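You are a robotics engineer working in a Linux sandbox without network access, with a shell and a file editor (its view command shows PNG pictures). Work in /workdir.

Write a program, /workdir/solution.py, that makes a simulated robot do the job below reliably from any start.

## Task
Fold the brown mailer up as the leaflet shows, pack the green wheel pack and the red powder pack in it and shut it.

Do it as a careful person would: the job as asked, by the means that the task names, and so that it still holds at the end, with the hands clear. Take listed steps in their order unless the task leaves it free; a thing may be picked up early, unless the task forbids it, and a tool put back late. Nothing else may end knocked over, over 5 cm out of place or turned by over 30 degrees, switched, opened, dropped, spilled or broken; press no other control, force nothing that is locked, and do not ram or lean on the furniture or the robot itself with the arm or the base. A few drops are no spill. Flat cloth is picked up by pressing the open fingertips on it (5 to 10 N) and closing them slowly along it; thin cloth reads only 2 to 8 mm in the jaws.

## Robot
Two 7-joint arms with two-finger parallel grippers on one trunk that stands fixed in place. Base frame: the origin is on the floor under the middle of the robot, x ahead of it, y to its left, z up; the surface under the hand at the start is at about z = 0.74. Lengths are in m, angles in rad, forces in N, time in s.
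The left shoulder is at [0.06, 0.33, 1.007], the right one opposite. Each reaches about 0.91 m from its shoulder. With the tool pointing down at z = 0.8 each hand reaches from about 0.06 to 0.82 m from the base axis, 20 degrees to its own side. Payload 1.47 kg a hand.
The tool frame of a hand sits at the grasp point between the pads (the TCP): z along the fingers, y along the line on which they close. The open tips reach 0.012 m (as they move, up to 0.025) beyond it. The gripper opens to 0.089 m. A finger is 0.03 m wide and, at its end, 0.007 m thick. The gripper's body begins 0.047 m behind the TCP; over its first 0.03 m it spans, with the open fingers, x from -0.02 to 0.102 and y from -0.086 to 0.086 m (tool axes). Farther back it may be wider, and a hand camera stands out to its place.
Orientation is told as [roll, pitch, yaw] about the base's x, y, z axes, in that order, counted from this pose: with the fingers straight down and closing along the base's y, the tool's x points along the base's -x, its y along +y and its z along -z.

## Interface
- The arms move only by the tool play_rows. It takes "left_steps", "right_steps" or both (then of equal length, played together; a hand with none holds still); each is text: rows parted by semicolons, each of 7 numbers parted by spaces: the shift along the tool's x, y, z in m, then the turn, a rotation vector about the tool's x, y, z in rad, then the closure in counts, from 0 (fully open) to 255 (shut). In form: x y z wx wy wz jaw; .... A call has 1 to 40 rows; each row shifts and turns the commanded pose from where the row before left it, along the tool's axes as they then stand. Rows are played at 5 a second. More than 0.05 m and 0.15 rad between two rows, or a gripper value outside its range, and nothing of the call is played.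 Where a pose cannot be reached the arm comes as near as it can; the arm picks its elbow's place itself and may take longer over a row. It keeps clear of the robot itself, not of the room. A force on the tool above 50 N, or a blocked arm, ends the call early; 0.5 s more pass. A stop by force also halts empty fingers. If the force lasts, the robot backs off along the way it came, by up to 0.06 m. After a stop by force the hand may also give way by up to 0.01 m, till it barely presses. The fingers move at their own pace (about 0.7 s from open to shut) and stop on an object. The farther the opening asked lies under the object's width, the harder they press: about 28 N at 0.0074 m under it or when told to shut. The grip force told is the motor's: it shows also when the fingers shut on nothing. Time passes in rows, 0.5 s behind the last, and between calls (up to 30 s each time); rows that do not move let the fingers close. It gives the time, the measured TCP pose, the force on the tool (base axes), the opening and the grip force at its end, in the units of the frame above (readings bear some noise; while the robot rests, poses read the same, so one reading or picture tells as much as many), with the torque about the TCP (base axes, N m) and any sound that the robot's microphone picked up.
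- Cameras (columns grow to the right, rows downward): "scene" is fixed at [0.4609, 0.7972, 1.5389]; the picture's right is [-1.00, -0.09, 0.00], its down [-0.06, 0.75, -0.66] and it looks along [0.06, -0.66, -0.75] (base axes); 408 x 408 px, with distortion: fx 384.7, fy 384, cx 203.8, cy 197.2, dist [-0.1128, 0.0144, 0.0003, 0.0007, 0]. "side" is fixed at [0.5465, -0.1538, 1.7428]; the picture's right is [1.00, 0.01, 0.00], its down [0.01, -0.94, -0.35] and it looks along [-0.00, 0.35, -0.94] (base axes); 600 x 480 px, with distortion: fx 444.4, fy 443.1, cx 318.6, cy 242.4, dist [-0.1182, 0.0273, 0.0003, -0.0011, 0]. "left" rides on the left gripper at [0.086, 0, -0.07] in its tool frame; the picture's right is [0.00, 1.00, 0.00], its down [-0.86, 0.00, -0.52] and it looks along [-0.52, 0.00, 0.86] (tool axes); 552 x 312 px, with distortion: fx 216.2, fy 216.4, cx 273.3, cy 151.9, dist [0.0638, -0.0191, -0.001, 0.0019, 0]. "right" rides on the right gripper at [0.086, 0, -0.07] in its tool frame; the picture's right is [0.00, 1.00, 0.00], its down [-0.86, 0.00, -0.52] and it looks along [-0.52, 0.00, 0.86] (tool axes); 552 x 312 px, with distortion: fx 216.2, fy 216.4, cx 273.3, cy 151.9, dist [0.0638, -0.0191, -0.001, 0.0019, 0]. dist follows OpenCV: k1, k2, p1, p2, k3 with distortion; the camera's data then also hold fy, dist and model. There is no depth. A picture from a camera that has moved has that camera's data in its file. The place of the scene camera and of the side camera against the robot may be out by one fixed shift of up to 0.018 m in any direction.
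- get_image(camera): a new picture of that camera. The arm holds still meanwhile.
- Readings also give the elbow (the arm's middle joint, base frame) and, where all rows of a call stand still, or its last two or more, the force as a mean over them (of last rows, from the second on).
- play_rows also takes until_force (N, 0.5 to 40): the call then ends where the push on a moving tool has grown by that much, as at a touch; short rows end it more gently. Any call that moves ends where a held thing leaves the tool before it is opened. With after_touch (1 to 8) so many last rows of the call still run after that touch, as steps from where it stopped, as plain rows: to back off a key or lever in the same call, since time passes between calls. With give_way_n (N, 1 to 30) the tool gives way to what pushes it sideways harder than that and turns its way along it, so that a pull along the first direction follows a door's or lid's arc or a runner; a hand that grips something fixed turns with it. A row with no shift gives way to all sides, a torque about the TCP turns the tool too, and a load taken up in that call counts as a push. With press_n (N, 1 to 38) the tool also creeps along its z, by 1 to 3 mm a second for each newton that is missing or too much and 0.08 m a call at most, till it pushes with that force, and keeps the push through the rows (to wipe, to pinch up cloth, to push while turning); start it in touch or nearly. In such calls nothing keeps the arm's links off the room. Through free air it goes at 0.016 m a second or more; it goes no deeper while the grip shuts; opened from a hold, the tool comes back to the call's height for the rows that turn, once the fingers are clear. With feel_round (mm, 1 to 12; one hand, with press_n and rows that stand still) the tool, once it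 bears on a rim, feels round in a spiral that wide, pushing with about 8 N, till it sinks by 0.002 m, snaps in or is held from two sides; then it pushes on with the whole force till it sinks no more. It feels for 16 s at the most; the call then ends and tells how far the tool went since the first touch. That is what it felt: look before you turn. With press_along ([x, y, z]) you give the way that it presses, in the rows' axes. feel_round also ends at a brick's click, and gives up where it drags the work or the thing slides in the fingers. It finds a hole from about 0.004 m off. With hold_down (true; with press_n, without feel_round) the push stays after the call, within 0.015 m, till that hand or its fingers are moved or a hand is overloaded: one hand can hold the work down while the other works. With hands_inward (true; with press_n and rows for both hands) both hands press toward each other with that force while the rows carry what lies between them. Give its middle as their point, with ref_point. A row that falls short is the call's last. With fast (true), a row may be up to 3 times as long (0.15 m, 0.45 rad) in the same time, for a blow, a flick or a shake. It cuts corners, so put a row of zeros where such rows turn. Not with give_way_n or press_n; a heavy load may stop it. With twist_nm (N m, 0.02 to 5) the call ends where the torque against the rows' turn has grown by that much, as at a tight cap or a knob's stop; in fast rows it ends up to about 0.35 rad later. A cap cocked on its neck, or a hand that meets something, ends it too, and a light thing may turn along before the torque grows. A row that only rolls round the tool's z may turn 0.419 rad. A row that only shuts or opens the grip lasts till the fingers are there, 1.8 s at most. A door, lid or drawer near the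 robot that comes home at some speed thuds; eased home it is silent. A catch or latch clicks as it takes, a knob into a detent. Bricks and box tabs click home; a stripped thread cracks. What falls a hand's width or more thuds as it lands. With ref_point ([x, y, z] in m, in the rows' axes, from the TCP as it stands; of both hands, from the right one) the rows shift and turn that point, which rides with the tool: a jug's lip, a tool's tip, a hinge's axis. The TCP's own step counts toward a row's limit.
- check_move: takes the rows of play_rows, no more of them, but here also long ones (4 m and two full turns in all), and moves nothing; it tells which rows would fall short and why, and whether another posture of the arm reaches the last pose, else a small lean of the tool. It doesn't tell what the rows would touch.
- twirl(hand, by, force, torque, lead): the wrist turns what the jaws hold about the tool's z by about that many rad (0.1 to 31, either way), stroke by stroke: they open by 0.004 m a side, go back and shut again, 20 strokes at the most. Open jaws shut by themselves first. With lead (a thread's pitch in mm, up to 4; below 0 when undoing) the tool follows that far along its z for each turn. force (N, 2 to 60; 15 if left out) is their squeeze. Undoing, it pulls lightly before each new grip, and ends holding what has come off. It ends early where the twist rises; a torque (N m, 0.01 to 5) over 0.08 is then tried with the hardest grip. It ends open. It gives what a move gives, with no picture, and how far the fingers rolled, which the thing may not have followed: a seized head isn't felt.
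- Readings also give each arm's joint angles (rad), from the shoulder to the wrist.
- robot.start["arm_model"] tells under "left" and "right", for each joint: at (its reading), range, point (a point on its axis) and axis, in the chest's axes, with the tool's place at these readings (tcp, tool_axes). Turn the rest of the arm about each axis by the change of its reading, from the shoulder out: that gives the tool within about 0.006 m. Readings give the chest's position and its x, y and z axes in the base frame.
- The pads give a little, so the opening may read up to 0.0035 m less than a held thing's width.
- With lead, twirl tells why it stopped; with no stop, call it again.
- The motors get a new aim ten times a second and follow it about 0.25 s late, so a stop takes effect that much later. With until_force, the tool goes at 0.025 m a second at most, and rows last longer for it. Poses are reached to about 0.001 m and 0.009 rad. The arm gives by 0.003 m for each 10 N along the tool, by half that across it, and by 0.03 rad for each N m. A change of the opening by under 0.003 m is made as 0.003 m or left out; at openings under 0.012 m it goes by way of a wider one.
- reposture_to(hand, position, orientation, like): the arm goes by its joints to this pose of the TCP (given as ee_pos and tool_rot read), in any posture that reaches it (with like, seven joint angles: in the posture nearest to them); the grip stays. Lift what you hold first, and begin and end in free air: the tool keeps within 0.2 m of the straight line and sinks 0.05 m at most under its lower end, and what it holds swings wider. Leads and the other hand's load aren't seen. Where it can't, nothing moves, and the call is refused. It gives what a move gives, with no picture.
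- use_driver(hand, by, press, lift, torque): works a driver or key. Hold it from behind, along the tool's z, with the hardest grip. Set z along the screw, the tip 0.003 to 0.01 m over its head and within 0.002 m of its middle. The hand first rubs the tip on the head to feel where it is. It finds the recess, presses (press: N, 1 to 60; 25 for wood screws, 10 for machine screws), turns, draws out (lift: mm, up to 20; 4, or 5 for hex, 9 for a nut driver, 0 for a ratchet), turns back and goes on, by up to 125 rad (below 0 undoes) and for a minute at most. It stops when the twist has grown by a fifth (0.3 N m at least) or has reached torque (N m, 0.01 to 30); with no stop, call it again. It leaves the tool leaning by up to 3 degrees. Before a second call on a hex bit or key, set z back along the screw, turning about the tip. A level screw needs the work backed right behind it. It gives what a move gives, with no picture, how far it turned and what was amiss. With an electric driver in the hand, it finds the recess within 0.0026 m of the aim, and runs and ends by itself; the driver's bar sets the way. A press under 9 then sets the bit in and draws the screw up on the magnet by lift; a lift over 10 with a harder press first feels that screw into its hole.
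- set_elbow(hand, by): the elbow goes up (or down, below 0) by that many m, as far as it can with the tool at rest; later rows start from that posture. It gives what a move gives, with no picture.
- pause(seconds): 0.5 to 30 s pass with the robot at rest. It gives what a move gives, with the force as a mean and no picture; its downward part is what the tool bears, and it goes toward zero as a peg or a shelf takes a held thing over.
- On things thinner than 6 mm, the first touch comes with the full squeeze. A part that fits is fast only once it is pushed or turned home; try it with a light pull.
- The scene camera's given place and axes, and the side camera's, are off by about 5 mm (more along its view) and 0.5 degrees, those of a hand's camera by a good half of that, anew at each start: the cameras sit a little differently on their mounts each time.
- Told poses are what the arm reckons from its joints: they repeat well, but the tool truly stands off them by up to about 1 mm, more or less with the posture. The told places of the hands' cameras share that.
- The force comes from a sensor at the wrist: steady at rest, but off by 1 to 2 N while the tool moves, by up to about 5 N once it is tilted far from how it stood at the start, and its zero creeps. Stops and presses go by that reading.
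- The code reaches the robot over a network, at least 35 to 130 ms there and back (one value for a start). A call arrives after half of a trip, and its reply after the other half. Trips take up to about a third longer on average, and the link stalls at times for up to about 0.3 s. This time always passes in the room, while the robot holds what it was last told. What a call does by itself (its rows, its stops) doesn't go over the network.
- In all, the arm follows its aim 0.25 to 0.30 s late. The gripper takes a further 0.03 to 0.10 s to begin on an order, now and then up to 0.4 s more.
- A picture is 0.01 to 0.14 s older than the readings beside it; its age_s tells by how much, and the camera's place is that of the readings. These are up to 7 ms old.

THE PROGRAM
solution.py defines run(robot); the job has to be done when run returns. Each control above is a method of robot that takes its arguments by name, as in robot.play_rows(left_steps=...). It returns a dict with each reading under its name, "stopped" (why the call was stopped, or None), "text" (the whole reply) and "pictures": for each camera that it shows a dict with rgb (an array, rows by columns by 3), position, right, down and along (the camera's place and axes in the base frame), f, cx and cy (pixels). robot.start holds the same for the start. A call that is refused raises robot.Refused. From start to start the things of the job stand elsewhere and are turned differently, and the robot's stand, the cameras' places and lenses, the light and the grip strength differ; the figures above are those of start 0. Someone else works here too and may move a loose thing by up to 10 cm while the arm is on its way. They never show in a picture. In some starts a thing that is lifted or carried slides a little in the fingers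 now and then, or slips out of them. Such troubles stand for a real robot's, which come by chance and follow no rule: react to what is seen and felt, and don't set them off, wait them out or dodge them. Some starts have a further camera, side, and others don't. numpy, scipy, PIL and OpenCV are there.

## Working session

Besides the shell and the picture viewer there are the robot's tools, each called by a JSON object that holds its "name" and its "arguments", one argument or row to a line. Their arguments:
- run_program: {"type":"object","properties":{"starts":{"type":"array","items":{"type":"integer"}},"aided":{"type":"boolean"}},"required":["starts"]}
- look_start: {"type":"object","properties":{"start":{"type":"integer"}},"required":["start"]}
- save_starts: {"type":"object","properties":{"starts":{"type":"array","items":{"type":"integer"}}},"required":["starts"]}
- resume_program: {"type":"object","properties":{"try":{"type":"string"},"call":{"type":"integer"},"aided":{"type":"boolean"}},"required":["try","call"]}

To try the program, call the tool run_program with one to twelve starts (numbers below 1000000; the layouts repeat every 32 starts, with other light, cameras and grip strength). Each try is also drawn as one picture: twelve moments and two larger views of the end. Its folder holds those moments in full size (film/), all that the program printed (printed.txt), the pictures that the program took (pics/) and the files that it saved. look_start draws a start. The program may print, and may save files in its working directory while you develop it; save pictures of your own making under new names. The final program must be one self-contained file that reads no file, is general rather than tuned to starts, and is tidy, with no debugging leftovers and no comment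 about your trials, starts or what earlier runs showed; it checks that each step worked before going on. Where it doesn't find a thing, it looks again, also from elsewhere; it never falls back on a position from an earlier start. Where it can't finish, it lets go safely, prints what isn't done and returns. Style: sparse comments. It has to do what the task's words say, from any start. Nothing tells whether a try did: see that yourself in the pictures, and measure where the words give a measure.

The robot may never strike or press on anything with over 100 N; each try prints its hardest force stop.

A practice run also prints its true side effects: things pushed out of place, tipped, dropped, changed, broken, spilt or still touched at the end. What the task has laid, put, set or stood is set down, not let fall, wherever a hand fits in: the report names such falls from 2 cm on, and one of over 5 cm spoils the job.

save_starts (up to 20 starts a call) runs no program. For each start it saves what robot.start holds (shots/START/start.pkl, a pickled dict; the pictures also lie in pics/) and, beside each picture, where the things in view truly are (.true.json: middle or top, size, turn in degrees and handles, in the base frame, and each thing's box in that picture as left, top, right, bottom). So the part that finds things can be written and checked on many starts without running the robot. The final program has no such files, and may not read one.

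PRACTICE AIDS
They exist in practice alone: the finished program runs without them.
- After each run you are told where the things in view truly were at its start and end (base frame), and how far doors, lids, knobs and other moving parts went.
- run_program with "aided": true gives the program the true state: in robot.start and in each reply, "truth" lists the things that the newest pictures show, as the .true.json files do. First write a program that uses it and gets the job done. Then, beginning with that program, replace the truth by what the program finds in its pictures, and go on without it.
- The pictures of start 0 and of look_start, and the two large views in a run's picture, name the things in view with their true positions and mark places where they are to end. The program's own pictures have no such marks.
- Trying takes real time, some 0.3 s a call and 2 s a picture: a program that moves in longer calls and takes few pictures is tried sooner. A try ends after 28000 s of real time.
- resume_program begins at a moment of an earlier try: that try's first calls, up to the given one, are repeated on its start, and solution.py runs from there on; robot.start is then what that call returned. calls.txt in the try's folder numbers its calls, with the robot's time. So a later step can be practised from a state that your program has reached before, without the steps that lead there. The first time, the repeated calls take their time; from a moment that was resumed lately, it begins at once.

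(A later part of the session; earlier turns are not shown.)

```bash
cd /workdir && cat src/e_paths.py; sed -n 1,330p src/f_job.py
```

```text
# ---------------------------------------------------------------- paths
# They are told for the right hand in the mailer's frame; the left hand mirrors them.

def tool(camera, out=0, forward=0):
    """Tool axes. The camera stands behind (0), inside (90), in front (180) or outside (-90); the wrist leans."""
    return rot(X, forward) @ rot(Y, out) @ facing((-sn(camera), cs(camera), 0))


def tip(point, R, gap=0, offset=(0, 0, 0)):
    """The pose that puts the middle of the fingertips, or a point offset from it, at point."""
    return Pose(vec(*point) - R @ (vec(*offset) + (0, 0, reach(gap))), R, gap)


def tip_of(pose, offset=(0, 0, 0)):
    return pose.p + pose.R @ (vec(*offset) + (0, 0, reach(pose.gap)))


def steps(*marks):
    """Values from mark to mark: first, step, next mark, step, ..., last."""
    spans = zip(marks[::2], marks[1::2], marks[2::2])
    return [v for a, step, b in spans for v in np.arange(a, b - step / 100, step)] + [marks[-1]]


REST = tip((130, -20, 190), tool(-90, 4))
SIGHT = tip((150, 0, 145), tool(-90, 25), OPEN)
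ASIDE = (270, -20, 170)

Hold = namedtuple("Hold", "point R gap force")
HOLD_MIDDLE = Hold((5, 15, 3), tool(-90, 18, -5), 0, 22)
HOLD_FLAP = Hold((170, 0, 3), tool(-90, 10), 64, 20)
HOLD_FLOOR = Hold((35, 0, 3), tool(-90, 6), 0, 20)
HOLD_WALL = Hold((87, -8, 65), tool(-90, 8, 3), 0, 18)
HOLD_TRAY = Hold((94, 0, 63), tool(-90, 22), 0, 22)


def pad(outward, point, lean, roll=0, yaw=0, along=0, up=0):
    """The outer finger's pad of the open hand at a panel's edge, which faces outward."""
    edge = np.cross(UP, outward)
    R = rot(UP, -yaw) @ rot(edge, lean) @ rot(outward, -roll) @ facing(edge)
    return tip(point, R, 50, (-along, 25, -up))


def pry_path(outward, edge, length, top):
    """One corner of the pad lifts the edge by friction, then the other corner gets under it."""
    def arc(z):
        return z * UP - outward * (length - np.sqrt(length ** 2 - z ** 2))

    way = [pad(outward, edge + arc(z), ramp(z, [2, 13], [6, 16]), ramp(z, [2, 13], [0, 18]), 5, 14)
           for z in steps(1.3, 1.3, 13)]
    way += [pad(outward, edge + arc(13), 16, 18, yaw, 14) for yaw in (3.3, 1.5)]
    low = tip_of(way[-1], (14, 25, -6)) - arc(9)
    way += [pad(outward, low + arc(9), 16, 18, yaw, -14, 6) for yaw in (-0.7, -3)]
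    return way + [pad(outward, low + arc(z), ramp(z, [9, 20], [16, 30]), ramp(z, [12, top], [18, 6]), -3, -14, 6)
                  for z in np.arange(10.4, top + 0.1, 1.45)]


def on_panel(crease, outward, angle, distance):
    """A point of the outer face of a panel that is folded up by angle."""
    return (outward * (crease + distance * cs(angle) + 1.5 * sn(angle))
            + UP * (1.5 + distance * sn(angle) - 1.5 * cs(angle)))


def front_pose(angle):
    across = X * ramp(angle, [30, 90], [43, 58])
    if angle <= 60:
        return pad(-Y, across + on_panel(54, -Y, angle, 62.7), 30, up=ramp(angle, [30, 45], [6, 9]))
    return pad(-Y, across + on_panel(54, -Y, angle, 53.7), 30)


def flap_pose(angle):
    if angle <= 60:
        return pad(X, on_panel(83.3, X, angle, 130), 30, up=ramp(angle, [15, 40], [6, 13]))
    return pad(X, on_panel(83.3, X, angle, 117), 30)


WING_NORMAL = vec(0.34, 0.94, 0) / norm((0.34, 0.94))
WING_CORNER = (-15, -5.5, 0)
WING_EDGE = vec(78.7, 212.9, 0.6)


def wing_tool(yaw, back=0, roll=0):
    return rot(UP, yaw) @ rot(np.cross(UP, WING_NORMAL), back) @ rot(WING_NORMAL, roll) @ facing(WING_NORMAL)


def wing_edge_pose(edge, wall, lid, R, below=0, into=0):
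    """A fingertip's corner at the wing's far edge, with the back wall and the lid folded by these angles."""
    x, y, z = edge
    return tip((x, 54 + 63 * cs(wall) + (y - 117) * cs(wall + lid) - into,
                z + 63 * sn(wall) + (y - 117) * sn(wall + lid) - below), R, 0, WING_CORNER)


def back_pose(edge, wall, lid, below=None, into=None):
    angle = wall + lid
    R = wing_tool(ramp(angle, [30, 70], [-4, 15]), ramp(angle, [40, 90], [15, 5]), 32)
    return wing_edge_pose(edge, wall, lid, R, ramp(angle, [50, 90], [0, 8]) if below is None else below,
                          ramp(angle, [16, 30], [0.7, 0]) if into is None else into)


def behind(point, normal, R):
    """The shut fingers' inner edge pushing on a face with that normal."""
    return tip(point, R, 0, (-15, -6 * np.clip(4 * normal @ R[:, 1], -1, 1), 0))


def ear_pose(end, wall, angle, clear=0):
    """end is 1 for the back ear and -1 for the front ear; wall is the fold of the wall that it hangs on."""
    if end > 0:
        R = tool(-90, ramp(angle, [66, 102], [35, 21]), ramp(angle, [10, 55, 100, 144], [0, 28, 28, 22]))
    else:
        R = tool(-90, 18, ramp(angle, [60, 120], [0, -6]))
    upward, inward = vec(0, end * cs(wall), sn(wall)), vec(0, -end * sn(wall), cs(wall))
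    along, normal = X * cs(angle) + inward * sn(angle), X * sn(angle) - inward * cs(angle)
    return behind(vec(80, end * 54, 1.5) + upward * ramp(angle, [30, 100], [24 + 2 * end, 17])
                  + along * ramp(angle, [60, 100, 140], [34, 36, 38]) + normal * (1.5 + clear), normal, R)


def lead(x, z, out, gap, yaw=0):
    """The inner finger's pad at the side wall, the other finger outside it."""
    return tip((x, -12, z), tool(180 + yaw, out, 7), gap, (0, gap / 2, 0))


def upright_pose(angle):
    return lead(92.3 + 132 * cs(angle), ramp(angle, [30, 60, 80, 90], [56, 104, 114, 113]), 8, 66,
                ramp(angle, [40, 80], [-22, 0]))


def roll_pose(angle):
    """The inner finger rolls the inner wall over the outer one, which the other finger backs."""
    distance = ramp(angle, [0, 60, 90, 135, 158, 180], [42, 52, 55, 53, 58, 51])
    x = 83.3 - 6.7 * sn(angle / 2) - distance * sn(angle) + 1.5 * cs(angle) + ramp(angle, [80, 100], [6, 0])
    z = (64.5 + 6.7 * cs(angle / 2) + distance * cs(angle) + 1.5 * sn(angle)
         + ramp(angle, [0, 60, 120, 180], [0, 2, 2, 0]))
    gap = ramp(angle, [90, 150, 160, 180], [4, 6, 5, -1]) + 86 - x if angle >= 90 else 66
    return lead(x, z, ramp(angle, [105, 155, 160, 180], [9, -7, -7, 3]), gap)


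def curled_pose(angle, gap, clear=0):
    """The outer finger raises a side wall that has sprung back; the inner one stays over its inner wall."""
    return tip(on_panel(83.3, X, angle, 58) + (clear, -12, 0), tool(180 + ramp(angle, [50, 90], [-20, -8]), 16, 4), gap, (0, -gap / 2, 0))


def ears_pose(z, lean, gap):
    """The pads on either side of the free ends of both ears."""
    return tip((81, ramp(z, [25, 90], [2, -18]), z), tool(180, 0, lean))._replace(gap=gap)


PACK_LEAN = 15


def put_pose(pack, z, gap, aside=0):
    """Over the hand's half of the tray; the wrist leans in, so that the knuckles clear the side wall."""
    point = ramp(z, [30, 100], [31, 20]) + aside, ramp(z, [20, 60, 100], [3, -3, -15]), z
    return tip(point, tool(180, -16, PACK_LEAN), pack.width)._replace(gap=gap)


def pinch_pose(height, gap, wall, clear=0):
    """The fingers on either side of the front wall, which is folded by that angle."""
    return tip((32, -54 - height * cs(wall) - clear, height * sn(wall)), tool(-90, 18, 90 - wall))._replace(gap=gap)


def wing_pose(angle, clear=0):
    R = tool(-90, ramp(angle, [30, 100], [25, 15]), ramp(angle, [10, 55, 110, 156], [0, 14, 14, 25]))
    along, normal = vec(cs(angle), -sn(angle), 0), vec(sn(angle), cs(angle), 0)
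    crease = vec(72, ramp(angle, [0, 24, 90, 150], [56, 50, 53, 60]), 114)
    return behind(crease + 42 * along + normal * (1.5 + clear), normal, R)


def on_lid(ajar, distance):
    """(y, z) of a point on the outside of the lid, which stands ajar by that angle."""
    return vec(54 - distance * cs(ajar) + 1.5 * sn(ajar), 64.5 + distance * sn(ajar) + 1.5 * cs(ajar))


def on_tuck(ajar, fold, distance):
    a = ajar - fold
    return vec(54 - 105 * cs(ajar) - distance * cs(a) + 1.5 * sn(a), 64.5 + 105 * sn(ajar) + distance * sn(a) + 1.5 * cs(a))


def heel(point, lean=0):
    """The back edge of the shut fingertips at (y, z)."""
    return tip((8, *point), tool(0, 8, lean), 0, (15, 0, 0))


def tuck_edge_pose(fold):
    ajar = ramp(fold, [44, 64, 78, 88, 98, 115, 132], [3, 11, 20, 30, 39, 44, 48])
    return heel(on_tuck(ajar, fold, 57) - (0, 10), ramp(fold, [90, 132], [0, 10]))


def astride(front, back):
    """One fingertip at each of two points (y, z)."""
    d = back - front
    return tip((5, *front), tool(-90, 18, np.degrees(np.arctan2(d[1], d[0]))), norm(d), (15, norm(d) / 2, 0))


def squeeze_pose(ajar, fold):
    return astride(on_tuck(ajar, fold, 34), on_lid(ajar, 70))


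def shut_pose(ajar):
    return astride(on_lid(ajar, 70) + (-66, ramp(ajar, [0, 24], [4, -12])), on_lid(ajar, 70))


# ---------------------------------------------------------------- the job

WORK = Place(480, 0, -90)
CLOSING = Place(570, 0, -90)
SHOULDERS = {"left": vec(60, 330), "right": vec(60, -330)}
NOOKS = [((130, -55.3), (-130, 55.3)), ((-130, -55.3), (130, 55.3)), ((-130, -55.3), (72, 215)), ((130, -55.3), (-72, 215))]
PLACE_KEYS = ("x", "y", "yaw")


def elbow_room(points):
    """By how much both hands could be farther out, and nearer to the other arm, over these points of the table."""
    left, right = (np.linspace(SHOULDERS[h], points[h][:2], 20) for h in HANDS)
    return min(700 - norm(left[-1] - left[0]), 700 - norm(right[-1] - right[0]),
               np.linalg.norm(left[:, None] - right, axis=2).min() - 200)


def plan_stroke(start, goal):
    """A nook of the blank's outline for each hand, the axis along which they turn it, and the share of the way."""
    options, turn = [], wrap(goal.yaw - start.yaw)
    for pair in NOOKS + [pair[::-1] for pair in NOOKS]:
        nooks, axis = dict(zip(HANDS, np.array(pair))), int(turn * np.prod(pair[0]) < 0)
        span = abs(nooks["left"] - nooks["right"])
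        leverage = min(1, span[1 - axis] / span[axis])
        for share in (1, 0.8, 0.6, 0.4, 0.2):
            room = min(elbow_room({h: start.toward(goal, s).p(*(n + 12 * np.sign(n)), 0) for h, n in nooks.items()})
                       for s in np.linspace(0, share, 6))
            if room > 0 and abs(turn) * share < (85 if leverage > 0.5 else 12):
                options.append((share + room / 1000 + leverage / 3, nooks, np.eye(3)[axis], share))
    if not options:
        raise Trouble("the blank lies out of reach")
    return max(options, key=lambda option: option[0])[1:]


def in_the_way(points, pose):
    """Whether a hand that comes down to this pose would meet any of the points that stand off the table."""
    x, y, z = ((points[points[:, 2] > TABLE + 8] - pose.p) @ pose.R).T
    return np.any((abs(y) < pose.gap / 2 + ramp(-z, [-25, 20, 45], [16, 24, 52])) & (z < reach(pose.gap) + 8)
                  & (x > ramp(-z, [55, 65], [-28, -80])) & (x < ramp(-z, [40, 50], [28, 114])))


class Hand:
    """One hand, moved by poses in the mailer's frame as the right hand sees it."""

    def __init__(self, job, name):
        self.job, self.arms, self.name, self.holding = job, job.arms, name, None
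        self.mirror, self.flip = np.diag([SIDE[name], 1., 1.]), np.diag([1., SIDE[name], 1.])

    def direction(self, v):
        return self.job.box.R @ self.mirror @ v

    def world(self, pose):
        return Pose(self.job.box.o + self.direction(pose.p), self.direction(pose.R) @ self.flip, pose.gap)

    def pose(self):
        now, box = self.arms.pose(self.name), self.job.box
        return Pose(self.mirror @ box.local(now.p), self.mirror @ box.R.T @ now.R @ self.flip, self.arms.aim[self.name].gap)

    def opening(self):
        return self.arms.pose(self.name).gap

    def move(self, *poses, **options):
        return self.arms.move(self.name, *map(self.world, poses), **options)

    def push(self, poses, force, direction):
        self.move(*poses, **self.arms.pushing(self.name, force, self.direction(direction)))

    def shift(self, *by):
        self.arms.shift(self.name, self.direction(vec(*by)))

    def swing(self, pose, **posture):
        self.arms.swing(self.name, self.world(pose), **posture)

    def turn_to(self, pose):
        """From rest, turns the camera to the front, clear of the lid."""
        self.move(tip(ASIDE, REST.R))
        self.swing(pose, wrists=(-2.5,))

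    def touch(self, depth, force=2.5):
        return self.arms.touch(self.name, depth, force)

    def find_table(self, offset):
        """From 5 mm above, the height at which that point of the tips meets the table, if it lies under them."""
        return tip_of(self.pose(), offset)[2] if self.touch(8) else 0.7

    def rest(self):
        """Goes up and to where its camera overlooks the mailer."""
        self.holding = None
        now = self.pose()
        if norm(now.p - REST.p) < 15 and now.R[:, 0] @ REST.R[:, 0] > 0.99:
            return
        raised = shifted(now, UP * max(0, 170 - tip_of(now)[2]))
        if abs(self.arms.wrist(self.name) - 1.5) < 1.6 and norm(rotvec(now.R.T @ REST.R)) < 2:
            self.move(raised, REST)
        else:
            self.move(raised)
            self.swing(tip(ASIDE, facing(now.R[:, 0] * (1, 1, 0))), wrists=(self.arms.wrist(self.name),))
            self.swing(tip(ASIDE, REST.R))
            self.move(REST)

    def let_go(self):
        """Frees the fingers from what they grip, and lifts them."""
        if self.opening() > self.arms.aim[self.name].gap + 2:
            if self.holding == "pack":
                self.touch(200, 4)
            self.arms.grip(self.name, min(OPEN, self.opening() + 16))
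        self.holding = None
        self.shift(0, 0, max(0, 170 - tip_of(self.pose())[2]))

    def hold(self, hold):
        if self.holding is hold:
            return
        self.rest()
        x, y, z = hold.point
        self.swing(tip((x / 2 + 45, y, 150), hold.R))
        self.move(*(tip((x, y, height), hold.R, hold.gap) for height in (max(100, z + 30), z + 11)))
        self.arms.hold_down(self.name, hold.force)
        self.holding = hold


class Job:
    def __init__(self, robot):
        self.robot, self.arms = robot, Arms(robot)
        self.left, self.right = self.hands = [Hand(self, name) for name in HANDS]
        self.state, self.colours, self.packs = defaultdict(float), {}, {}
        self.edge, self.site = 460, WORK

    @property
    def box(self):
        return Place(*(self.state[k] for k in PLACE_KEYS))

    def other(self, hand):
        return self.left if hand is self.right else self.right

    # Looking

    def view(self, name):
        picture = self.robot.get_image(camera=name)["pictures"][name]
        hidden = [part for h in HANDS for part in arm_solids(self.arms.pose(h), self.arms.elbow(h))]
        view = View(picture, name, hidden, self.colours.get(name), self.edge)
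        self.colours[name] = view.table_colour
        return view

    def refined(self, views, state, changed):
        state = state.copy()
        for name, angles in changed.items():
            state[name] = scan(views, state, name, angles)
        folds = {name: 10 if name in changed else 3 for name in PANELS if state[name] > 5 or name in changed}
        return fit(views, state, {"x": 10, "y": 10, "yaw": 4, **folds})

    def look(self, *hands, changed=None):
        hands = hands or [hand for hand in self.hands if not hand.holding]
        return self.match([self.view(hand.name) for hand in hands], changed or {})

    def match(self, views, changed):
        """Brings the mailer's place and folds up to date. changed gives the angles that a fold may now have."""
        state = self.refined(views, self.state, changed)
        share, count = agreement(views, state)
        if share < 0.6 or count < 30:
            places = search(views, self.state, vec(*(self.state[k] for k in PLACE_KEYS)), 130, 45)
            state = max([state] + [self.refined(views, s, changed) for s in places], key=lambda s: agreement(views, s)[1])
            share, count = agreement(views, state)
        if share < 0.4 or count < 20:
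            raise Trouble("the mailer is not seen")
        before, self.state = self.box, state
        if norm(self.box.o - before.o) > 20 and any(hand.holding not in (None, "pack") for hand in self.hands):
            raise Trouble("the mailer has moved")
        return views

    def check(self, name, low, high=200):
        if not low <= self.state[name] <= high:
            raise Trouble(f"the {name if isinstance(name, str) else ' '.join(name)} stands at {self.state[name]:.0f} degrees")

    def review(self, folds):
        """Finds out how the mailer and these folds stand: from the side and from above, between open fingers."""
        def go(pose):
            self.arms.play({hand.name: [hand.world(pose)] * 3 for hand in self.hands})

        for hand in self.hands:
            hand.rest()
        for by in ((0, 0, 0), (30, -90, 60), (70, 50, 90)):
            views = []
            for pose in (SIGHT, REST._replace(gap=OPEN)):
                go(shifted(pose, by))
                views += [self.view(name) for name in HANDS]
            go(REST)
            with suppress(Trouble):
                for _ in range(2):
                    self.match(views, {name: range(0, 111, 5) for name in folds})
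                return
        raise Trouble("the mailer is not seen")

    def overlook(self, middle, camera, height):
        """Poses for both hands beside a point of the table."""
        return {h: tip(middle + (0, -140 * s, height), facing((cs(camera), s * sn(camera), 0))) for h, s in SIDE.items()}

    def survey(self):
        """Finds the blank, and from several sides of it how the cameras sit on the hands."""
        middle, self.state = vec(540, 40, TABLE), defaultdict(float)
        for name in sorted(HANDS, key=lambda h: self.arms.pose(h).p[1] * SIDE[h]):
            self.arms.swing(name, self.overlook(middle, -135, 230)[name])
        self.arms.play({h: [pose] * 4 for h, pose in self.overlook(middle, -135, 230).items()})
        self.edge = table_edge([self.view(h) for h in HANDS])
        for offset in (0, 150, -150):
            self.arms.play({h: [pose] for h, pose in self.overlook(middle + offset * Y, -135, 230).items()})
            views = [self.view(h) for h in HANDS]
            found = [fit(views, s, dict(x=30, y=30, yaw=15)) for s in search(views, self.state, vec(560, 50, 0), 280, 180)]
            self.state = max(found, key=lambda s: coverage(views, s) + 20 * agreement(views, s)[1])
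            if coverage(views, self.state) > 0.7 * sum((view.evidence > 0).sum() for view in views) > 4000:
                break
        else:
            raise Trouble("the blank is not seen")
        middle = np.clip(self.box.p(0, 50, 0), (480, -100, 0), (590, 150, TABLE))
        for camera, height in ((-90, 170), (-35, 170), (30, 200)):
            self.arms.play({h: [pose] for h, pose in self.overlook(middle, camera, height).items()})
            views += [self.view(h) for h in HANDS]
        mounts = {(h, i): 3 if i < 3 else 0.35 for h in HANDS for i in range(6)}
        self.state = fit(views, self.state, {"x": 30, "y": 30, "yaw": 10, **mounts}, (16, 10, 6, 4, 3, 3, 2, 2))
        for name in HANDS:
            self.packs[name] = self.best_pack(views, name)
        if agreement(views, self.state)[0] < 0.7:
            raise Trouble("the pictures of the blank do not agree")

    def best_pack(self, views, name):
        return max((find_pack(v, self.state, PACKS[name]) for v in views if v.hand == name), key=lambda f: f[1])[0]

    # Setting out

    def locate_pack(self, name):
        """Looks for the hand's pack from above: where it was last, then all over its side of the table."""
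        spots = [(x, -SIDE[name] * y) for y in (310, 130) for x in (500, 670)]
        for x, y in ([self.packs[name].o[:2]] if self.packs.get(name) else []) + spots:
            height = 250 if abs(y - self.box.o[1]) < 260 else 180
            self.arms.swing(name, tip((np.clip(x - 50, 380, 620), y, TABLE + height), facing(-X)))
            self.packs[name] = find_pack(self.view(name), self.state, PACKS[name])[0]
            if self.packs[name]:
                return
        raise Trouble(f"the {PACKS[name].name} is not seen")

    def room(self, point, places):
        """How far a point of the table is from the blank, wherever of these places it lies."""
        rim = rim_points(defaultdict(float))[::4] * (1, 1, 0)
        return min(np.linalg.norm(rim - place.local(point) * (1, 1, 0), axis=1).min() for place in places)

    def clear_table(self):
        """Moves the packs out of the blank's way."""
        way = [self.box.toward(WORK, s) for s in np.linspace(0, 1, 16)]
        for name, hand in zip(HANDS, self.hands):
            if not self.packs[name]:
                self.locate_pack(name)
            spot = self.packs[name].o
            if self.room(spot, way[1:]) < 62 or self.room(spot, [WORK]) < 85:
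                spots = [vec(x, -SIDE[name] * y, TABLE) for x in range(max(470, self.edge + 60), 700, 20) for y in range(240, 460, 20)]
                self.take_pack(hand)
                self.park_pack(hand, min(spots, key=lambda p: norm(p - spot) + 20 * max(0, 95 - self.room(p, way))))

    def place_blank(self):
        """Cages the blank between two fingertips and slides it to where both hands can work on it."""
        for _ in range(10):
            self.look_over()
            self.clear_table()
            start = self.box
            if norm(start.o - WORK.o) < 8 and abs(wrap(start.yaw - WORK.yaw)) < 3:
                return
            nooks, axis, share = plan_stroke(start, WORK)
            halfway = start.toward(WORK, share / 2)

            def seat(name, place, clear, z):
                """The fingers push with a narrow side, since the broad ones ride up on the card."""
                point = nooks[name] + np.sign(nooks[name]) * (6 + 9 * axis[:2] + clear)
                ahead = halfway.v(*axis)[:2] @ (halfway.p(*nooks[name], 0)[:2] - SHOULDERS[name])
                return tip(place.p(*point, z), place.R @ facing(axis if ahead > 0 else -axis))

            for name in sorted(HANDS, key=lambda h: (seat(h, start, 0, 0).p - self.arms.aim[h].p)[1] * SIDE[h]):
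                self.arms.swing(name, seat(name, start, 6, 120))
            self.look()
            if norm(self.box.o - start.o) > 10:
                continue
            start, level = self.box, {}
            self.arms.play({h: [seat(h, start, 6, 60), seat(h, start, 6, 6)] for h in HANDS})
            for name in HANDS:
                felt = self.arms.touch(name, 9)
                level[name] = min(1.2, tip_of(self.arms.aim[name])[2] - TABLE) if felt else 1.5
            self.arms.play({h: [seat(h, start.toward(WORK, s), 1, level[h]) for s in np.linspace(0, share, 25)] for h in HANDS})
            end = start.toward(WORK, share)
            self.arms.play({h: [seat(h, end, 6, level[h] + 1), seat(h, end, 6, 150)] for h in HANDS})
            self.state.update(x=end.o[0], y=end.o[1], yaw=end.yaw)
        raise Trouble("the blank does not come to its place")

    def look_over(self):
        middle = np.clip(self.box.p(0, 30, 0), (480, -100, 0), (590, 150, TABLE))
        poses = self.overlook(middle, -90, 190)
        for name in sorted(HANDS, key=lambda h: (poses[h].p - self.arms.aim[h].p)[1] * SIDE[h]):
            self.arms.swing(name, poses[name])
        views = self.look()
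        for name in HANDS:
            self.packs[name] = self.best_pack(views, name) or self.packs[name]

    def set_out(self):
        self.survey()
        self.place_blank()

    # Folding the tray

    def get_under(self, hand, outward, edge):
        """Lowers the pad outside the edge of a panel that is already partly raised."""
        hand.move(*(pad(outward, edge + 12 * outward + z * UP, 30, up=9) for z in (60, 0)))

    def pry(self, hand, outward, edge, length, top, force):
        """Lifts a panel's edge off the table and gets the pad under it."""
        corner = (-14, 25, 0)
        hand.move(*(pad(outward, edge + 5 * outward + z * UP, 6, 0, 5, 14) for z in (60, 5)))
        edge = edge + outward / 2 + (hand.find_table(corner) - 0.7) * UP
        hand.push([pad(outward, edge, 6, 0, 5, 14)] * 5, 0.8 * force, -outward)
        way = pry_path(outward, tip_of(hand.pose(), corner), length, top)
        hand.push(way[:18], force, -outward)
        crept = hand.pose().p - way[17].p
        hand.push([shifted(pose, crept) for pose in way[18:]], 0.7 * force, -outward * cs(10) - UP * sn(10))

    def raise_front(self):
        hand = self.right
        self.left.hold(HOLD_MIDDLE)
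        hand.rest()
        self.look()
        hand.swing(pad(-Y, (40, -125, 110), 6))
        least = self.state["front"] - 12
        if least > 16:
            self.get_under(hand, -Y, 43 * X + on_panel(54, -Y, least, 62.7))
        else:
```

```bash
cd /workdir && sed -n 330,751p src/f_job.py; cat src/g_run.py
```

```text
        else:
            self.pry(hand, -Y, 28 * X + on_panel(54, -Y, 0, 62.7), 66, 28, 5.5)
            self.look(hand, changed={"front": range(0, 71, 3)})
            self.check("front", 14)
        hand.move(*(front_pose(angle) for angle in steps(30, 3, 60, 6, 126, 3, 135) if angle > least))
        self.arms.wait(20)
        hand.move(*map(front_pose, steps(130, -10, 70)), pad(-Y, (58, -88, 100), 15))
        hand.rest()
        self.state["front"] = 77
        self.look(changed={"front": range(0, 111, 5)})
        self.check("front", 68)

    def lift_back(self):
        """Lifts the lid by its wing's far edge until the back wall stays well off the table."""
        hand, R = self.right, wing_tool(10)
        self.left.hold(HOLD_MIDDLE)
        hand.rest()
        self.look()
        hand.swing(tip((130, 180, 120), R))
        hand.move(*(tip((79.7, 218, z), R, 0, WING_CORNER) for z in (60, 5)))

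        def push(poses, angle):
            hand.push(poses, 4, -WING_NORMAL * cs(angle) - UP * sn(angle))

        level = hand.find_table(WING_CORNER)
        push([tip((78, 213, level - 1), R, 0, WING_CORNER)] * 6, 0)
        edge = vec(*tip_of(hand.pose(), WING_CORNER)[:2], level)
        push([wing_edge_pose(edge, a, a, wing_tool(10, ramp(a, [3, 8], [0, 15]), ramp(a, [1, 8], [0, 32])), 0, 1)
              for a in steps(0.5, 0.75, 8)], 6)
        push([wing_edge_pose(edge, 8, 8, wing_tool(yaw, 15, 32), 0, 1.3) for yaw in (7, 4, 1, -2, -4)], 10)
        hand.move(*(back_pose(edge, a, ramp(a, [8, 25], [8, 17])) for a in steps(9, 1, 20, 2, 44, 4, 48, 3, 66)))
        hand.move(*(back_pose(edge, a, 10, 8, -3) for a in steps(66, -6, 18)))
        self.left.rest()
        self.state["back"] = 30
        self.look(self.left, changed={"back": range(0, 61, 3), "lid": range(-8, 21, 4)})
        self.check("back", 15)

    def raise_back(self):
        hand = self.right
        if self.state["back"] < 12:
            self.lift_back()
        else:
            below = back_pose(WING_EDGE, min(18, self.state["back"] - 5), 0, 8, -3)
            hand.swing(tip((190, 130, 150), below.R))
            hand.move(tip((190, 230, 100), below.R), shifted(below, (40, 30, 0)), below)
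        self.left.hold(HOLD_FLAP)
        hand.move(*(back_pose(WING_EDGE, a, 14, 8, 0) for a in steps(18, 3, 60, 4, 128)))
        self.arms.wait(20)
        hand.move(*(back_pose(WING_EDGE, a, 10, 8, 0) for a in steps(128, -8, 56)))
        hand.move(*(tip((190, y, 150), hand.pose().R) for y in (130, -60)))
        hand.rest()
        self.state["back"] = 77
        self.look(changed={"back": range(0, 111, 5), "lid": range(-8, 21, 4)})
        self.check("back", 66)

    def fold_ear(self, hand, wall):
        name, end = (hand.name, wall + " ear"), 1 if wall == "back" else -1
        hand.rest()
        self.other(hand).hold(HOLD_FLOOR)
        self.look()
        fold = np.clip(self.state[wall], 72, 88)
        start = ear_pose(end, fold, 0, 14)
        # With the elbow turned in, the wrist stays bent, and the elbow does not wander toward the wall.
        hand.swing(shifted(start, (60, 0, 110)), twist=-1.3 if wall == "back" else 0)
        hand.move(shifted(start, (60, 0, 60)), start, *(ear_pose(end, fold, a) for a in steps(0, 6, 144)))
        self.arms.wait(10)
        hand.move(*(ear_pose(end, fold, a) for a in steps(134, -12, 74)))
        if wall == "back":
            hand.move(shifted(start, (45, -10, 40)), shifted(start, (60, 0, 110)))
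            hand.swing(REST)
        else:
            hand.shift(50, 0, 60)
        hand.rest()
        self.state[name] = 85
        self.look(changed={name: range(0, 101, 10)})
        self.check(name, 35)
        self.state[name] = 85

    def raise_flap(self, hand, hold):
        name = hand.name, "outer"
        hand.rest()
        self.other(hand).hold(hold)
        self.look()
        hand.swing(pad(X, (225, 0, 130), 6))
        least = self.state[name] - 8
        if least > 6:
            self.get_under(hand, X, on_panel(83.3, X, least, 131))
        else:
            self.pry(hand, X, on_panel(83.3, X, 0, 131) - 14 * Y, 125, 30, 4)
        hand.move(*(flap_pose(angle) for angle in steps(15, 2, 45, 3, 93) if angle > least))
        hand.move(pad(X, (130, 0, 105), 30), pad(X, (200, 0, 110), 20), pad(X, (250, 0, 150), 10))
        hand.rest()
        self.state[name] = 50
        self.look(changed={name: range(0, 91, 5)})
        self.check(name, 30)

    def hold_ears(self, hand):
        """Pinches the ends of both ears and pushes them down, which stands the long walls upright."""
        front, back = self.state["front"], self.state["back"]
        top, lean = 8 + (87 - (front + back) / 2) / 1.13, np.clip(2.7 * (front - back), 8, 21)
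        hand.turn_to(shifted(ears_pose(150, lean, 0), 140 * X))
        hand.move(shifted(ears_pose(110, lean, 30), 70 * X), ears_pose(90, lean, 30), ears_pose(top, lean, 30))
        hand.move(*[ears_pose(top, lean, 0)] * 4)
        hand.holding = "ears"
        if not 1 < hand.opening() < 5:
            raise Trouble("the ears are not gripped")
        way = [ears_pose(top + share * (6 - top), lean + share * (9 - lean), 0) for share in steps(0.1, 0.1, 1)]
        z, lean = 6, 9
        for corrections_left in (3, 2, 1, 0):
            height = tip_of(hand.pose())[2]
            # Rocking the wrist frees ears that stick.
            hand.move(*way, *(ears_pose(z, lean + rock, 0) for rock in (-3, -3, 0, 0, 0)))
            for wall in ("front", "back"):
                self.state[wall] = min(90, self.state[wall] + 1.13 * (height - tip_of(hand.pose())[2]))
            self.look(changed={wall: [self.state[wall]] for wall in ("front", "back")})
            front, back = self.state["front"], self.state["back"]
            if min(front, back) > 84.5 or front > 87 or not corrections_left:
                break
            # Leaning the wrist forward favours the front wall.
            more = np.clip(2.5 * (back - front), 0, 20 - lean)
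            z, lean, way = z - np.clip(min(87 - (front + back) / 2, 88.5 - front) / 1.13 - more / 4, 0, 1.5), lean + more, []
        # Past upright, the front wall gets under the side wall's top. A lighter push keeps it from creeping there.
        hand.shift(0, 0, max(0, tip_of(hand.pose())[2] - 1.5 - z))
        self.check("front", 78, 91.3)

    def release_ears(self, hand):
        hand.move(*[ears_pose(9, 9, 24)] * 3, ears_pose(90, 9, 24))
        hand.rest()

    def roll_wall(self, hand, clicks):
        """Rolls the inner wall over the ears, squeezes it against the outer one and wrings it down."""
        hand.turn_to(lead(225, 150, 8, 66, -22))
        if self.state[hand.name, "inner"] < 30:
            hand.move(lead(225, 56, 8, 66, -22), *map(upright_pose, steps(30, 4, 90)), *map(roll_pose, steps(5, 5, 95)))
        else:
            outer = min(55, self.state[hand.name, "outer"])
            start = curled_pose(outer, 86, 9)
            hand.move(*[shifted(start, -90 * start.R[:, 2])] * 2, start,
                      *(curled_pose(angle, 86) for angle in steps(outer, 5, 90)), *(curled_pose(90, gap) for gap in (78, 70, 64)))
        hand.move(*map(roll_pose, steps(100, 5, 180)), *[lead(78, 14, 3, 4)] * 3)
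        self.state.update({(hand.name, "outer"): 90, (hand.name, "top"): 80, (hand.name, "inner"): 100})
        thickness = hand.opening()
        if thickness < 14:
            for out in (-3, -7, -10, -13, -16):
                if self.arms.clicks < clicks:
                    hand.move(lead(78, 8, out + 3, 4), *[lead(78, 8, out, 4)] * 2)
            hand.move(*[lead(78, 11, 0, 4)] * 2)
        hand.move(*[lead(62, 14, 0, 36)] * 3, lead(62, 80, 0, 36), *[lead(80, 80, 0, 0)] * 2, lead(80, 73, 0, 0))
        if thickness < 14:
            hand.touch(14, 18)
        hand.rest()

    def look_at_side(self, hand):
        """A side wall that has not latched springs back with its inner wall curled."""
        outer, top, inner = ((hand.name, part) for part in ("outer", "top", "inner"))
        self.look(changed={outer: range(0, 91, 10)})
        if self.state[outer] < 80 and self.state[inner] > 30:
            self.state.update({top: 44, inner: 63})
            self.look(changed={outer: range(0, 91, 5)})
        self.check(outer, 80)

    def latch_wall(self, hand, clicks):
        """Presses on the side wall until so many tabs have been heard to click into the floor."""
        for hold in (None, HOLD_WALL, HOLD_WALL._replace(point=(84, -30, 65), force=24),
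                     HOLD_WALL._replace(point=(87, 12, 65), force=28)):
            if hold:
                hand.hold(hold)
            for each in self.hands:
                each.rest()
            self.look_at_side(hand)
            if self.arms.clicks >= clicks:
                return
        raise Trouble(f"the {hand.name} wall's tabs have not clicked")

    def roll_right_wall(self):
        if self.state["right", "outer"] < 80:
            for hand in self.hands:
                hand.rest()
            self.look(changed={"front": [77], "back": [75]})
            self.hold_ears(self.left)
            self.roll_wall(self.right, 2)
            self.release_ears(self.left)
        self.latch_wall(self.right, 2)

    def roll_left_wall(self):
        if self.state["left", "outer"] < 80:
            self.right.hold(HOLD_WALL)
            self.roll_wall(self.left, 4)
        self.latch_wall(self.left, 4)

    # Packing

    def grasp_pose(self, name, yaw, z, gap):
        toward = vec(cs(yaw), sn(yaw), 0)
        R = rot(np.cross(UP, toward), PACK_LEAN) @ facing(toward)
        return tip(self.packs[name].o + z * UP, R, PACKS[name].width)._replace(gap=gap)

    def grasp_yaw(self, name):
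        """Of the two ways to take a pack across, the one in reach that keeps the hand clear of mailer and wall."""
        def room(yaw):
            pose = self.grasp_pose(name, yaw, 7, 0)
            camera = pose.p + pose.R @ (104, 0, -60)
            return (min(120, np.linalg.norm(rim - camera, axis=1).min(), camera[1] + 560)
                    - 20 * self.arms.chains[name].posture(shifted(pose, 110 * UP))[1] - 10 * cs(yaw))

        rim = rim_points(self.state)
        yaws = [yaw for yaw in self.packs[name].yaw + vec(0, 180)
                if not any(in_the_way(rim, self.grasp_pose(name, yaw, z, 80)) for z in (7, 60, 120))]
        return max(yaws, key=room) if yaws else None

    def take_pack(self, hand):
        name, pack = hand.name, PACKS[hand.name]
        for _ in range(5):
            self.locate_pack(name)
            expected, yaw = self.packs[name], self.grasp_yaw(name)
            if yaw is None:
                hand.rest()
                away = self.box.local(expected.o) * (1, 1, 0)
                self.slide_tray(self.other(hand), Place(*(self.box.o - self.box.R @ away * 65 / norm(away))[:2], self.box.yaw))
                continue
            self.arms.swing(name, self.grasp_pose(name, yaw, 165 if self.state["back"] > 45 else 130, 80))
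            self.arms.move(name, self.grasp_pose(name, yaw, 55, 80))
            seen = find_pack(self.view(name), self.state, pack)[0]
            self.packs[name] = seen or expected
            if seen and norm(seen.o - expected.o) < 15 and abs(wrap(seen.yaw - expected.yaw)) < 15:
                yaw += wrap(seen.yaw - expected.yaw)
                self.arms.move(name, self.grasp_pose(name, yaw, 35, 80))
                if not self.arms.move(name, self.grasp_pose(name, yaw, 7, 80), until_force=8):
                    self.arms.grip(name, 0)
                    if abs(hand.opening() - pack.width) < 4:
                        hand.holding = "pack"
                        return
                    self.arms.grip(name, 80)
            hand.shift(0, 0, 120)
        raise Trouble(f"the {pack.name} cannot be gripped")

    def check_held(self, hand):
        if abs(hand.opening() - PACKS[hand.name].width) > 4:
            raise Trouble(f"the {PACKS[hand.name].name} slipped")

    def set_down(self, hand):
        """Lowers the held pack the last way and lets go of it."""
        self.check_held(hand)
        hand.touch(16)
        self.arms.grip(hand.name, PACKS[hand.name].width + 10)
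        hand.holding = None

    def park_pack(self, hand, spot):
        name, start = hand.name, self.arms.aim[hand.name]
        self.arms.move(name, shifted(start, 15 * UP), shifted(start, spot - self.packs[name].o + 15 * UP), step=20)
        self.packs[name] = Place(*spot[:2], self.packs[name].yaw)
        hand.shift(0, 0, -5)
        self.set_down(hand)
        hand.shift(0, 0, 130)

    def is_packed(self, hand):
        """Whether the other hand's camera, from between its open fingers, sees this hand's pack in the tray."""
        other = self.other(hand)
        other.move(*[REST._replace(gap=OPEN)] * 4)
        seen = find_pack(self.look(other)[0], self.state, PACKS[hand.name])[0]
        other.move(*[REST] * 4)
        return seen and np.all(abs(self.box.local(seen.o)[:2]) < (62, 32))

    def put_pack(self, hand):
        pack, aside = PACKS[hand.name], put_pose(PACKS[hand.name], 100, 0, 260)
        self.take_pack(hand)
        hand.shift(0, 0, 30)
        hand.shift(max(0, 280 - hand.pose().p[0]), 0, 50)
        self.check_held(hand)
        hand.swing(aside, wrists=(-2.5,))
        self.look(self.other(hand))
        self.check_held(hand)
        hand.move(put_pose(pack, 105, 0))
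        self.check_held(hand)
        if hand.move(put_pose(pack, 60, 0), put_pose(pack, 26, 0), until_force=6) and tip_of(hand.pose())[2] > 50:
            hand.move(put_pose(pack, 105, 0), aside, tip((300, -15, 100), tool(180, 0, PACK_LEAN)))
            raise Trouble(f"the {pack.name} met the tray's rim")
        self.set_down(hand)
        hand.move(*(put_pose(pack, z, pack.width + 10) for z in (30, 60, 100)))
        hand.rest()
        if not self.is_packed(hand):
            raise Trouble(f"the {pack.name} is not seen in the tray")

    def pack(self, hand):
        if not self.is_packed(hand):
            self.put_pack(hand)

    # Closing

    def pinch(self, hand):
        """Holds the mailer by its front wall. Tells the fold at which it holds that wall."""
        wall = 90 if self.state["right", "outer"] > 80 else self.state["front"]
        above = pinch_pose(100, 24, wall, 31)
        hand.move(shifted(above, (110, 0, 40)), above, pinch_pose(85, 24, wall), pinch_pose(48, 24, wall),
                  *[pinch_pose(48, 0, wall)] * 4)
        hand.holding = "front"
        if not 1 < hand.opening() < 6:
            raise Trouble("the front wall is not gripped")
        return wall

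    def unpinch(self, hand, wall):
        above = pinch_pose(100, 20, wall, 31)
        hand.move(*[pinch_pose(48, 20, wall)] * 3, pinch_pose(85, 20, wall), above, shifted(above, (130, 0, 20)))
        hand.rest()

    def fold_wing(self, hand):
        holder, start, name = self.other(hand), wing_pose(0, 14), (hand.name, "wing")
        self.look()
        wall = self.pinch(holder)
        self.look()
        hand.move(shifted(start, (90, -50, 50)), shifted(start, (60, 0, 30)), start, *map(wing_pose, steps(0, 6, 156)))
        self.arms.wait(10)
        hand.move(*map(wing_pose, steps(146, -12, 74)))
        hand.shift(60, 0, 10)
        hand.shift(10, -90, 10)
        hand.rest()
        self.state[name] = 92
        self.look(changed={name: range(0, 111, 10)})
        self.check(name, 60)
        self.unpinch(holder, wall)

    def slide_tray(self, hand, goal):
        self.site = goal
        self.look()
        wall = self.pinch(hand)
        self.look()
        start, way = self.box, []
        for share in np.linspace(0, 1, 10):
            place = start.toward(goal, share)
            self.state.update(x=place.o[0], y=place.o[1], yaw=place.yaw)
            way.append(hand.world(pinch_pose(48, 0, wall)))
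        self.arms.move(hand.name, *way)
        self.unpinch(hand, wall)
        self.look()
        if norm(self.box.o - goal.o) > 20:
            raise Trouble("the tray did not come along")

    def bring_back(self):
        """Returns the mailer to its place if it has wandered. The flat lid lies near the end of the reach."""
        distance, turn = (12, 5) if self.state["back"] < 60 else (35, 12)
        if norm(self.box.o - self.site.o) > distance or abs(wrap(self.box.yaw - self.site.yaw)) > turn:
            if self.state["front"] < 25:
                self.place_blank()
            elif self.state["front"] > 60 and self.state["lid"] < 20:
                self.slide_tray(self.left, self.site)

    def gently(self, hand, poses):
        if hand.move(*poses, until_force=12):
            raise Trouble("the lid met something")

    def fold_tuck(self):
        """Lays the lid down, bends the tuck over the front wall and drives it on by its edge."""
        hand = self.left
        self.right.hold(HOLD_TRAY)
        self.look()
        lid = [heel(on_tuck(a, 3, ramp(a, [0, 40], [54, 40])) + (30, 0)) for a in steps(96, -4, 5)]
        hand.move(*(shifted(lid[0], by) for by in ((190, -120, 0), (150, 10, 10), (0, 10, 10))))
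        self.gently(hand, lid)
        self.gently(hand, [heel((-91, 66)), heel((-93, 21))])
        self.gently(hand, map(tuck_edge_pose, steps(44, 4, 64, 2, 110, 4, 114, 3, 132)))
        self.arms.wait(8)
        self.gently(hand, [heel(point, 5) for point in ((-50, 78), (-75, 85), (-100, 95), (-105, 165))])
        hand.rest()
        self.state.update(lid=46, tuck=73)
        self.look(changed={"lid": range(0, 91, 5), "tuck": range(0, 111, 5)})
        self.check("tuck", 55)

    def shut_lid(self):
        """Squeezes the tuck toward the lid, lowers it behind the front wall and presses the lid home."""
        hand, start = self.left, squeeze_pose(38, 58)
        self.right.hold(HOLD_TRAY)
        hand.move(shifted(start, 55 * UP))
        if self.state["lid"] < 68:
            self.gently(hand, [start] + [squeeze_pose(38, fold) for fold in steps(62, 4, 122) for _ in range(2)])
            self.gently(hand, [squeeze_pose(ajar, 122) for ajar in steps(36, -2, 24)])
            self.gently(hand, [squeeze_pose(24, fold) for fold in steps(112, -10, 82) for _ in range(2)])
        hand.move(*map(shut_pose, steps(24, -2, -2)), until_force=12)
        self.state.update(lid=91, tuck=88)
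        self.review(["lid", "tuck"])
        self.check("lid", 85)

    # The whole

    def plan(self):
        """The steps, each with the folds that it changes."""
        left, right = self.hands
        return [("set the blank out", self.set_out, None),
                ("raise the front wall", self.raise_front, ["front"]),
                ("raise the back wall", self.raise_back, ["back", "lid"]),
                *((f"fold the {hand.name} {wall} ear", partial(self.fold_ear, hand, wall), [])
                  for hand in self.hands for wall in ("back", "front")),
                ("raise the right side", partial(self.raise_flap, right, HOLD_FLOOR), [("right", "outer")]),
                ("roll the right side", self.roll_right_wall, [("right", "outer"), "front", "back"]),
                ("raise the left side", partial(self.raise_flap, left, HOLD_WALL), [("left", "outer")]),
                ("roll the left side", self.roll_left_wall, [("left", "outer")]),
                *((f"pack the {PACKS[hand.name].name}", partial(self.pack, hand), []) for hand in (right, left)),
                ("slide the tray back", partial(self.slide_tray, right, CLOSING), []),
                *((f"fold the {hand.name} wing", partial(self.fold_wing, hand), [(hand.name, "wing")]) for hand in (right, left)),
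                ("fold the tuck", self.fold_tuck, ["lid", "tuck"]),
                ("shut the lid", self.shut_lid, ["lid", "tuck"])]

    def let_go(self):
        """Lifts the working hand first, then the one that holds the mailer."""
        for hand in sorted(self.hands, key=lambda hand: hand.holding is not None):
            with suppress(Trouble, self.robot.Refused):
                hand.let_go()
                if self.state["front"] > 10:
                    hand.rest()

    def do(self, name, step, folds):
        """Carries out a step. If it fails, lets go, looks how things stand and tries again."""
        for attempt in range(4):
            try:
                if attempt and folds is not None:
                    self.review(folds)
                    self.bring_back()
                step()
                return True
            except (Trouble, self.robot.Refused) as trouble:
                print(f"Could not {name}: {trouble}.")
                self.let_go()
        return False


def run(robot):
    job = Job(robot)
    plan = job.plan()
    while plan and job.do(*plan[0]):
        plan.pop(0)
    if plan:
        print("Not done: " + ", ".join(name for name, _, _ in plan) + ".")
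    else:
        print("The mailer is folded, packed and shut.")
```

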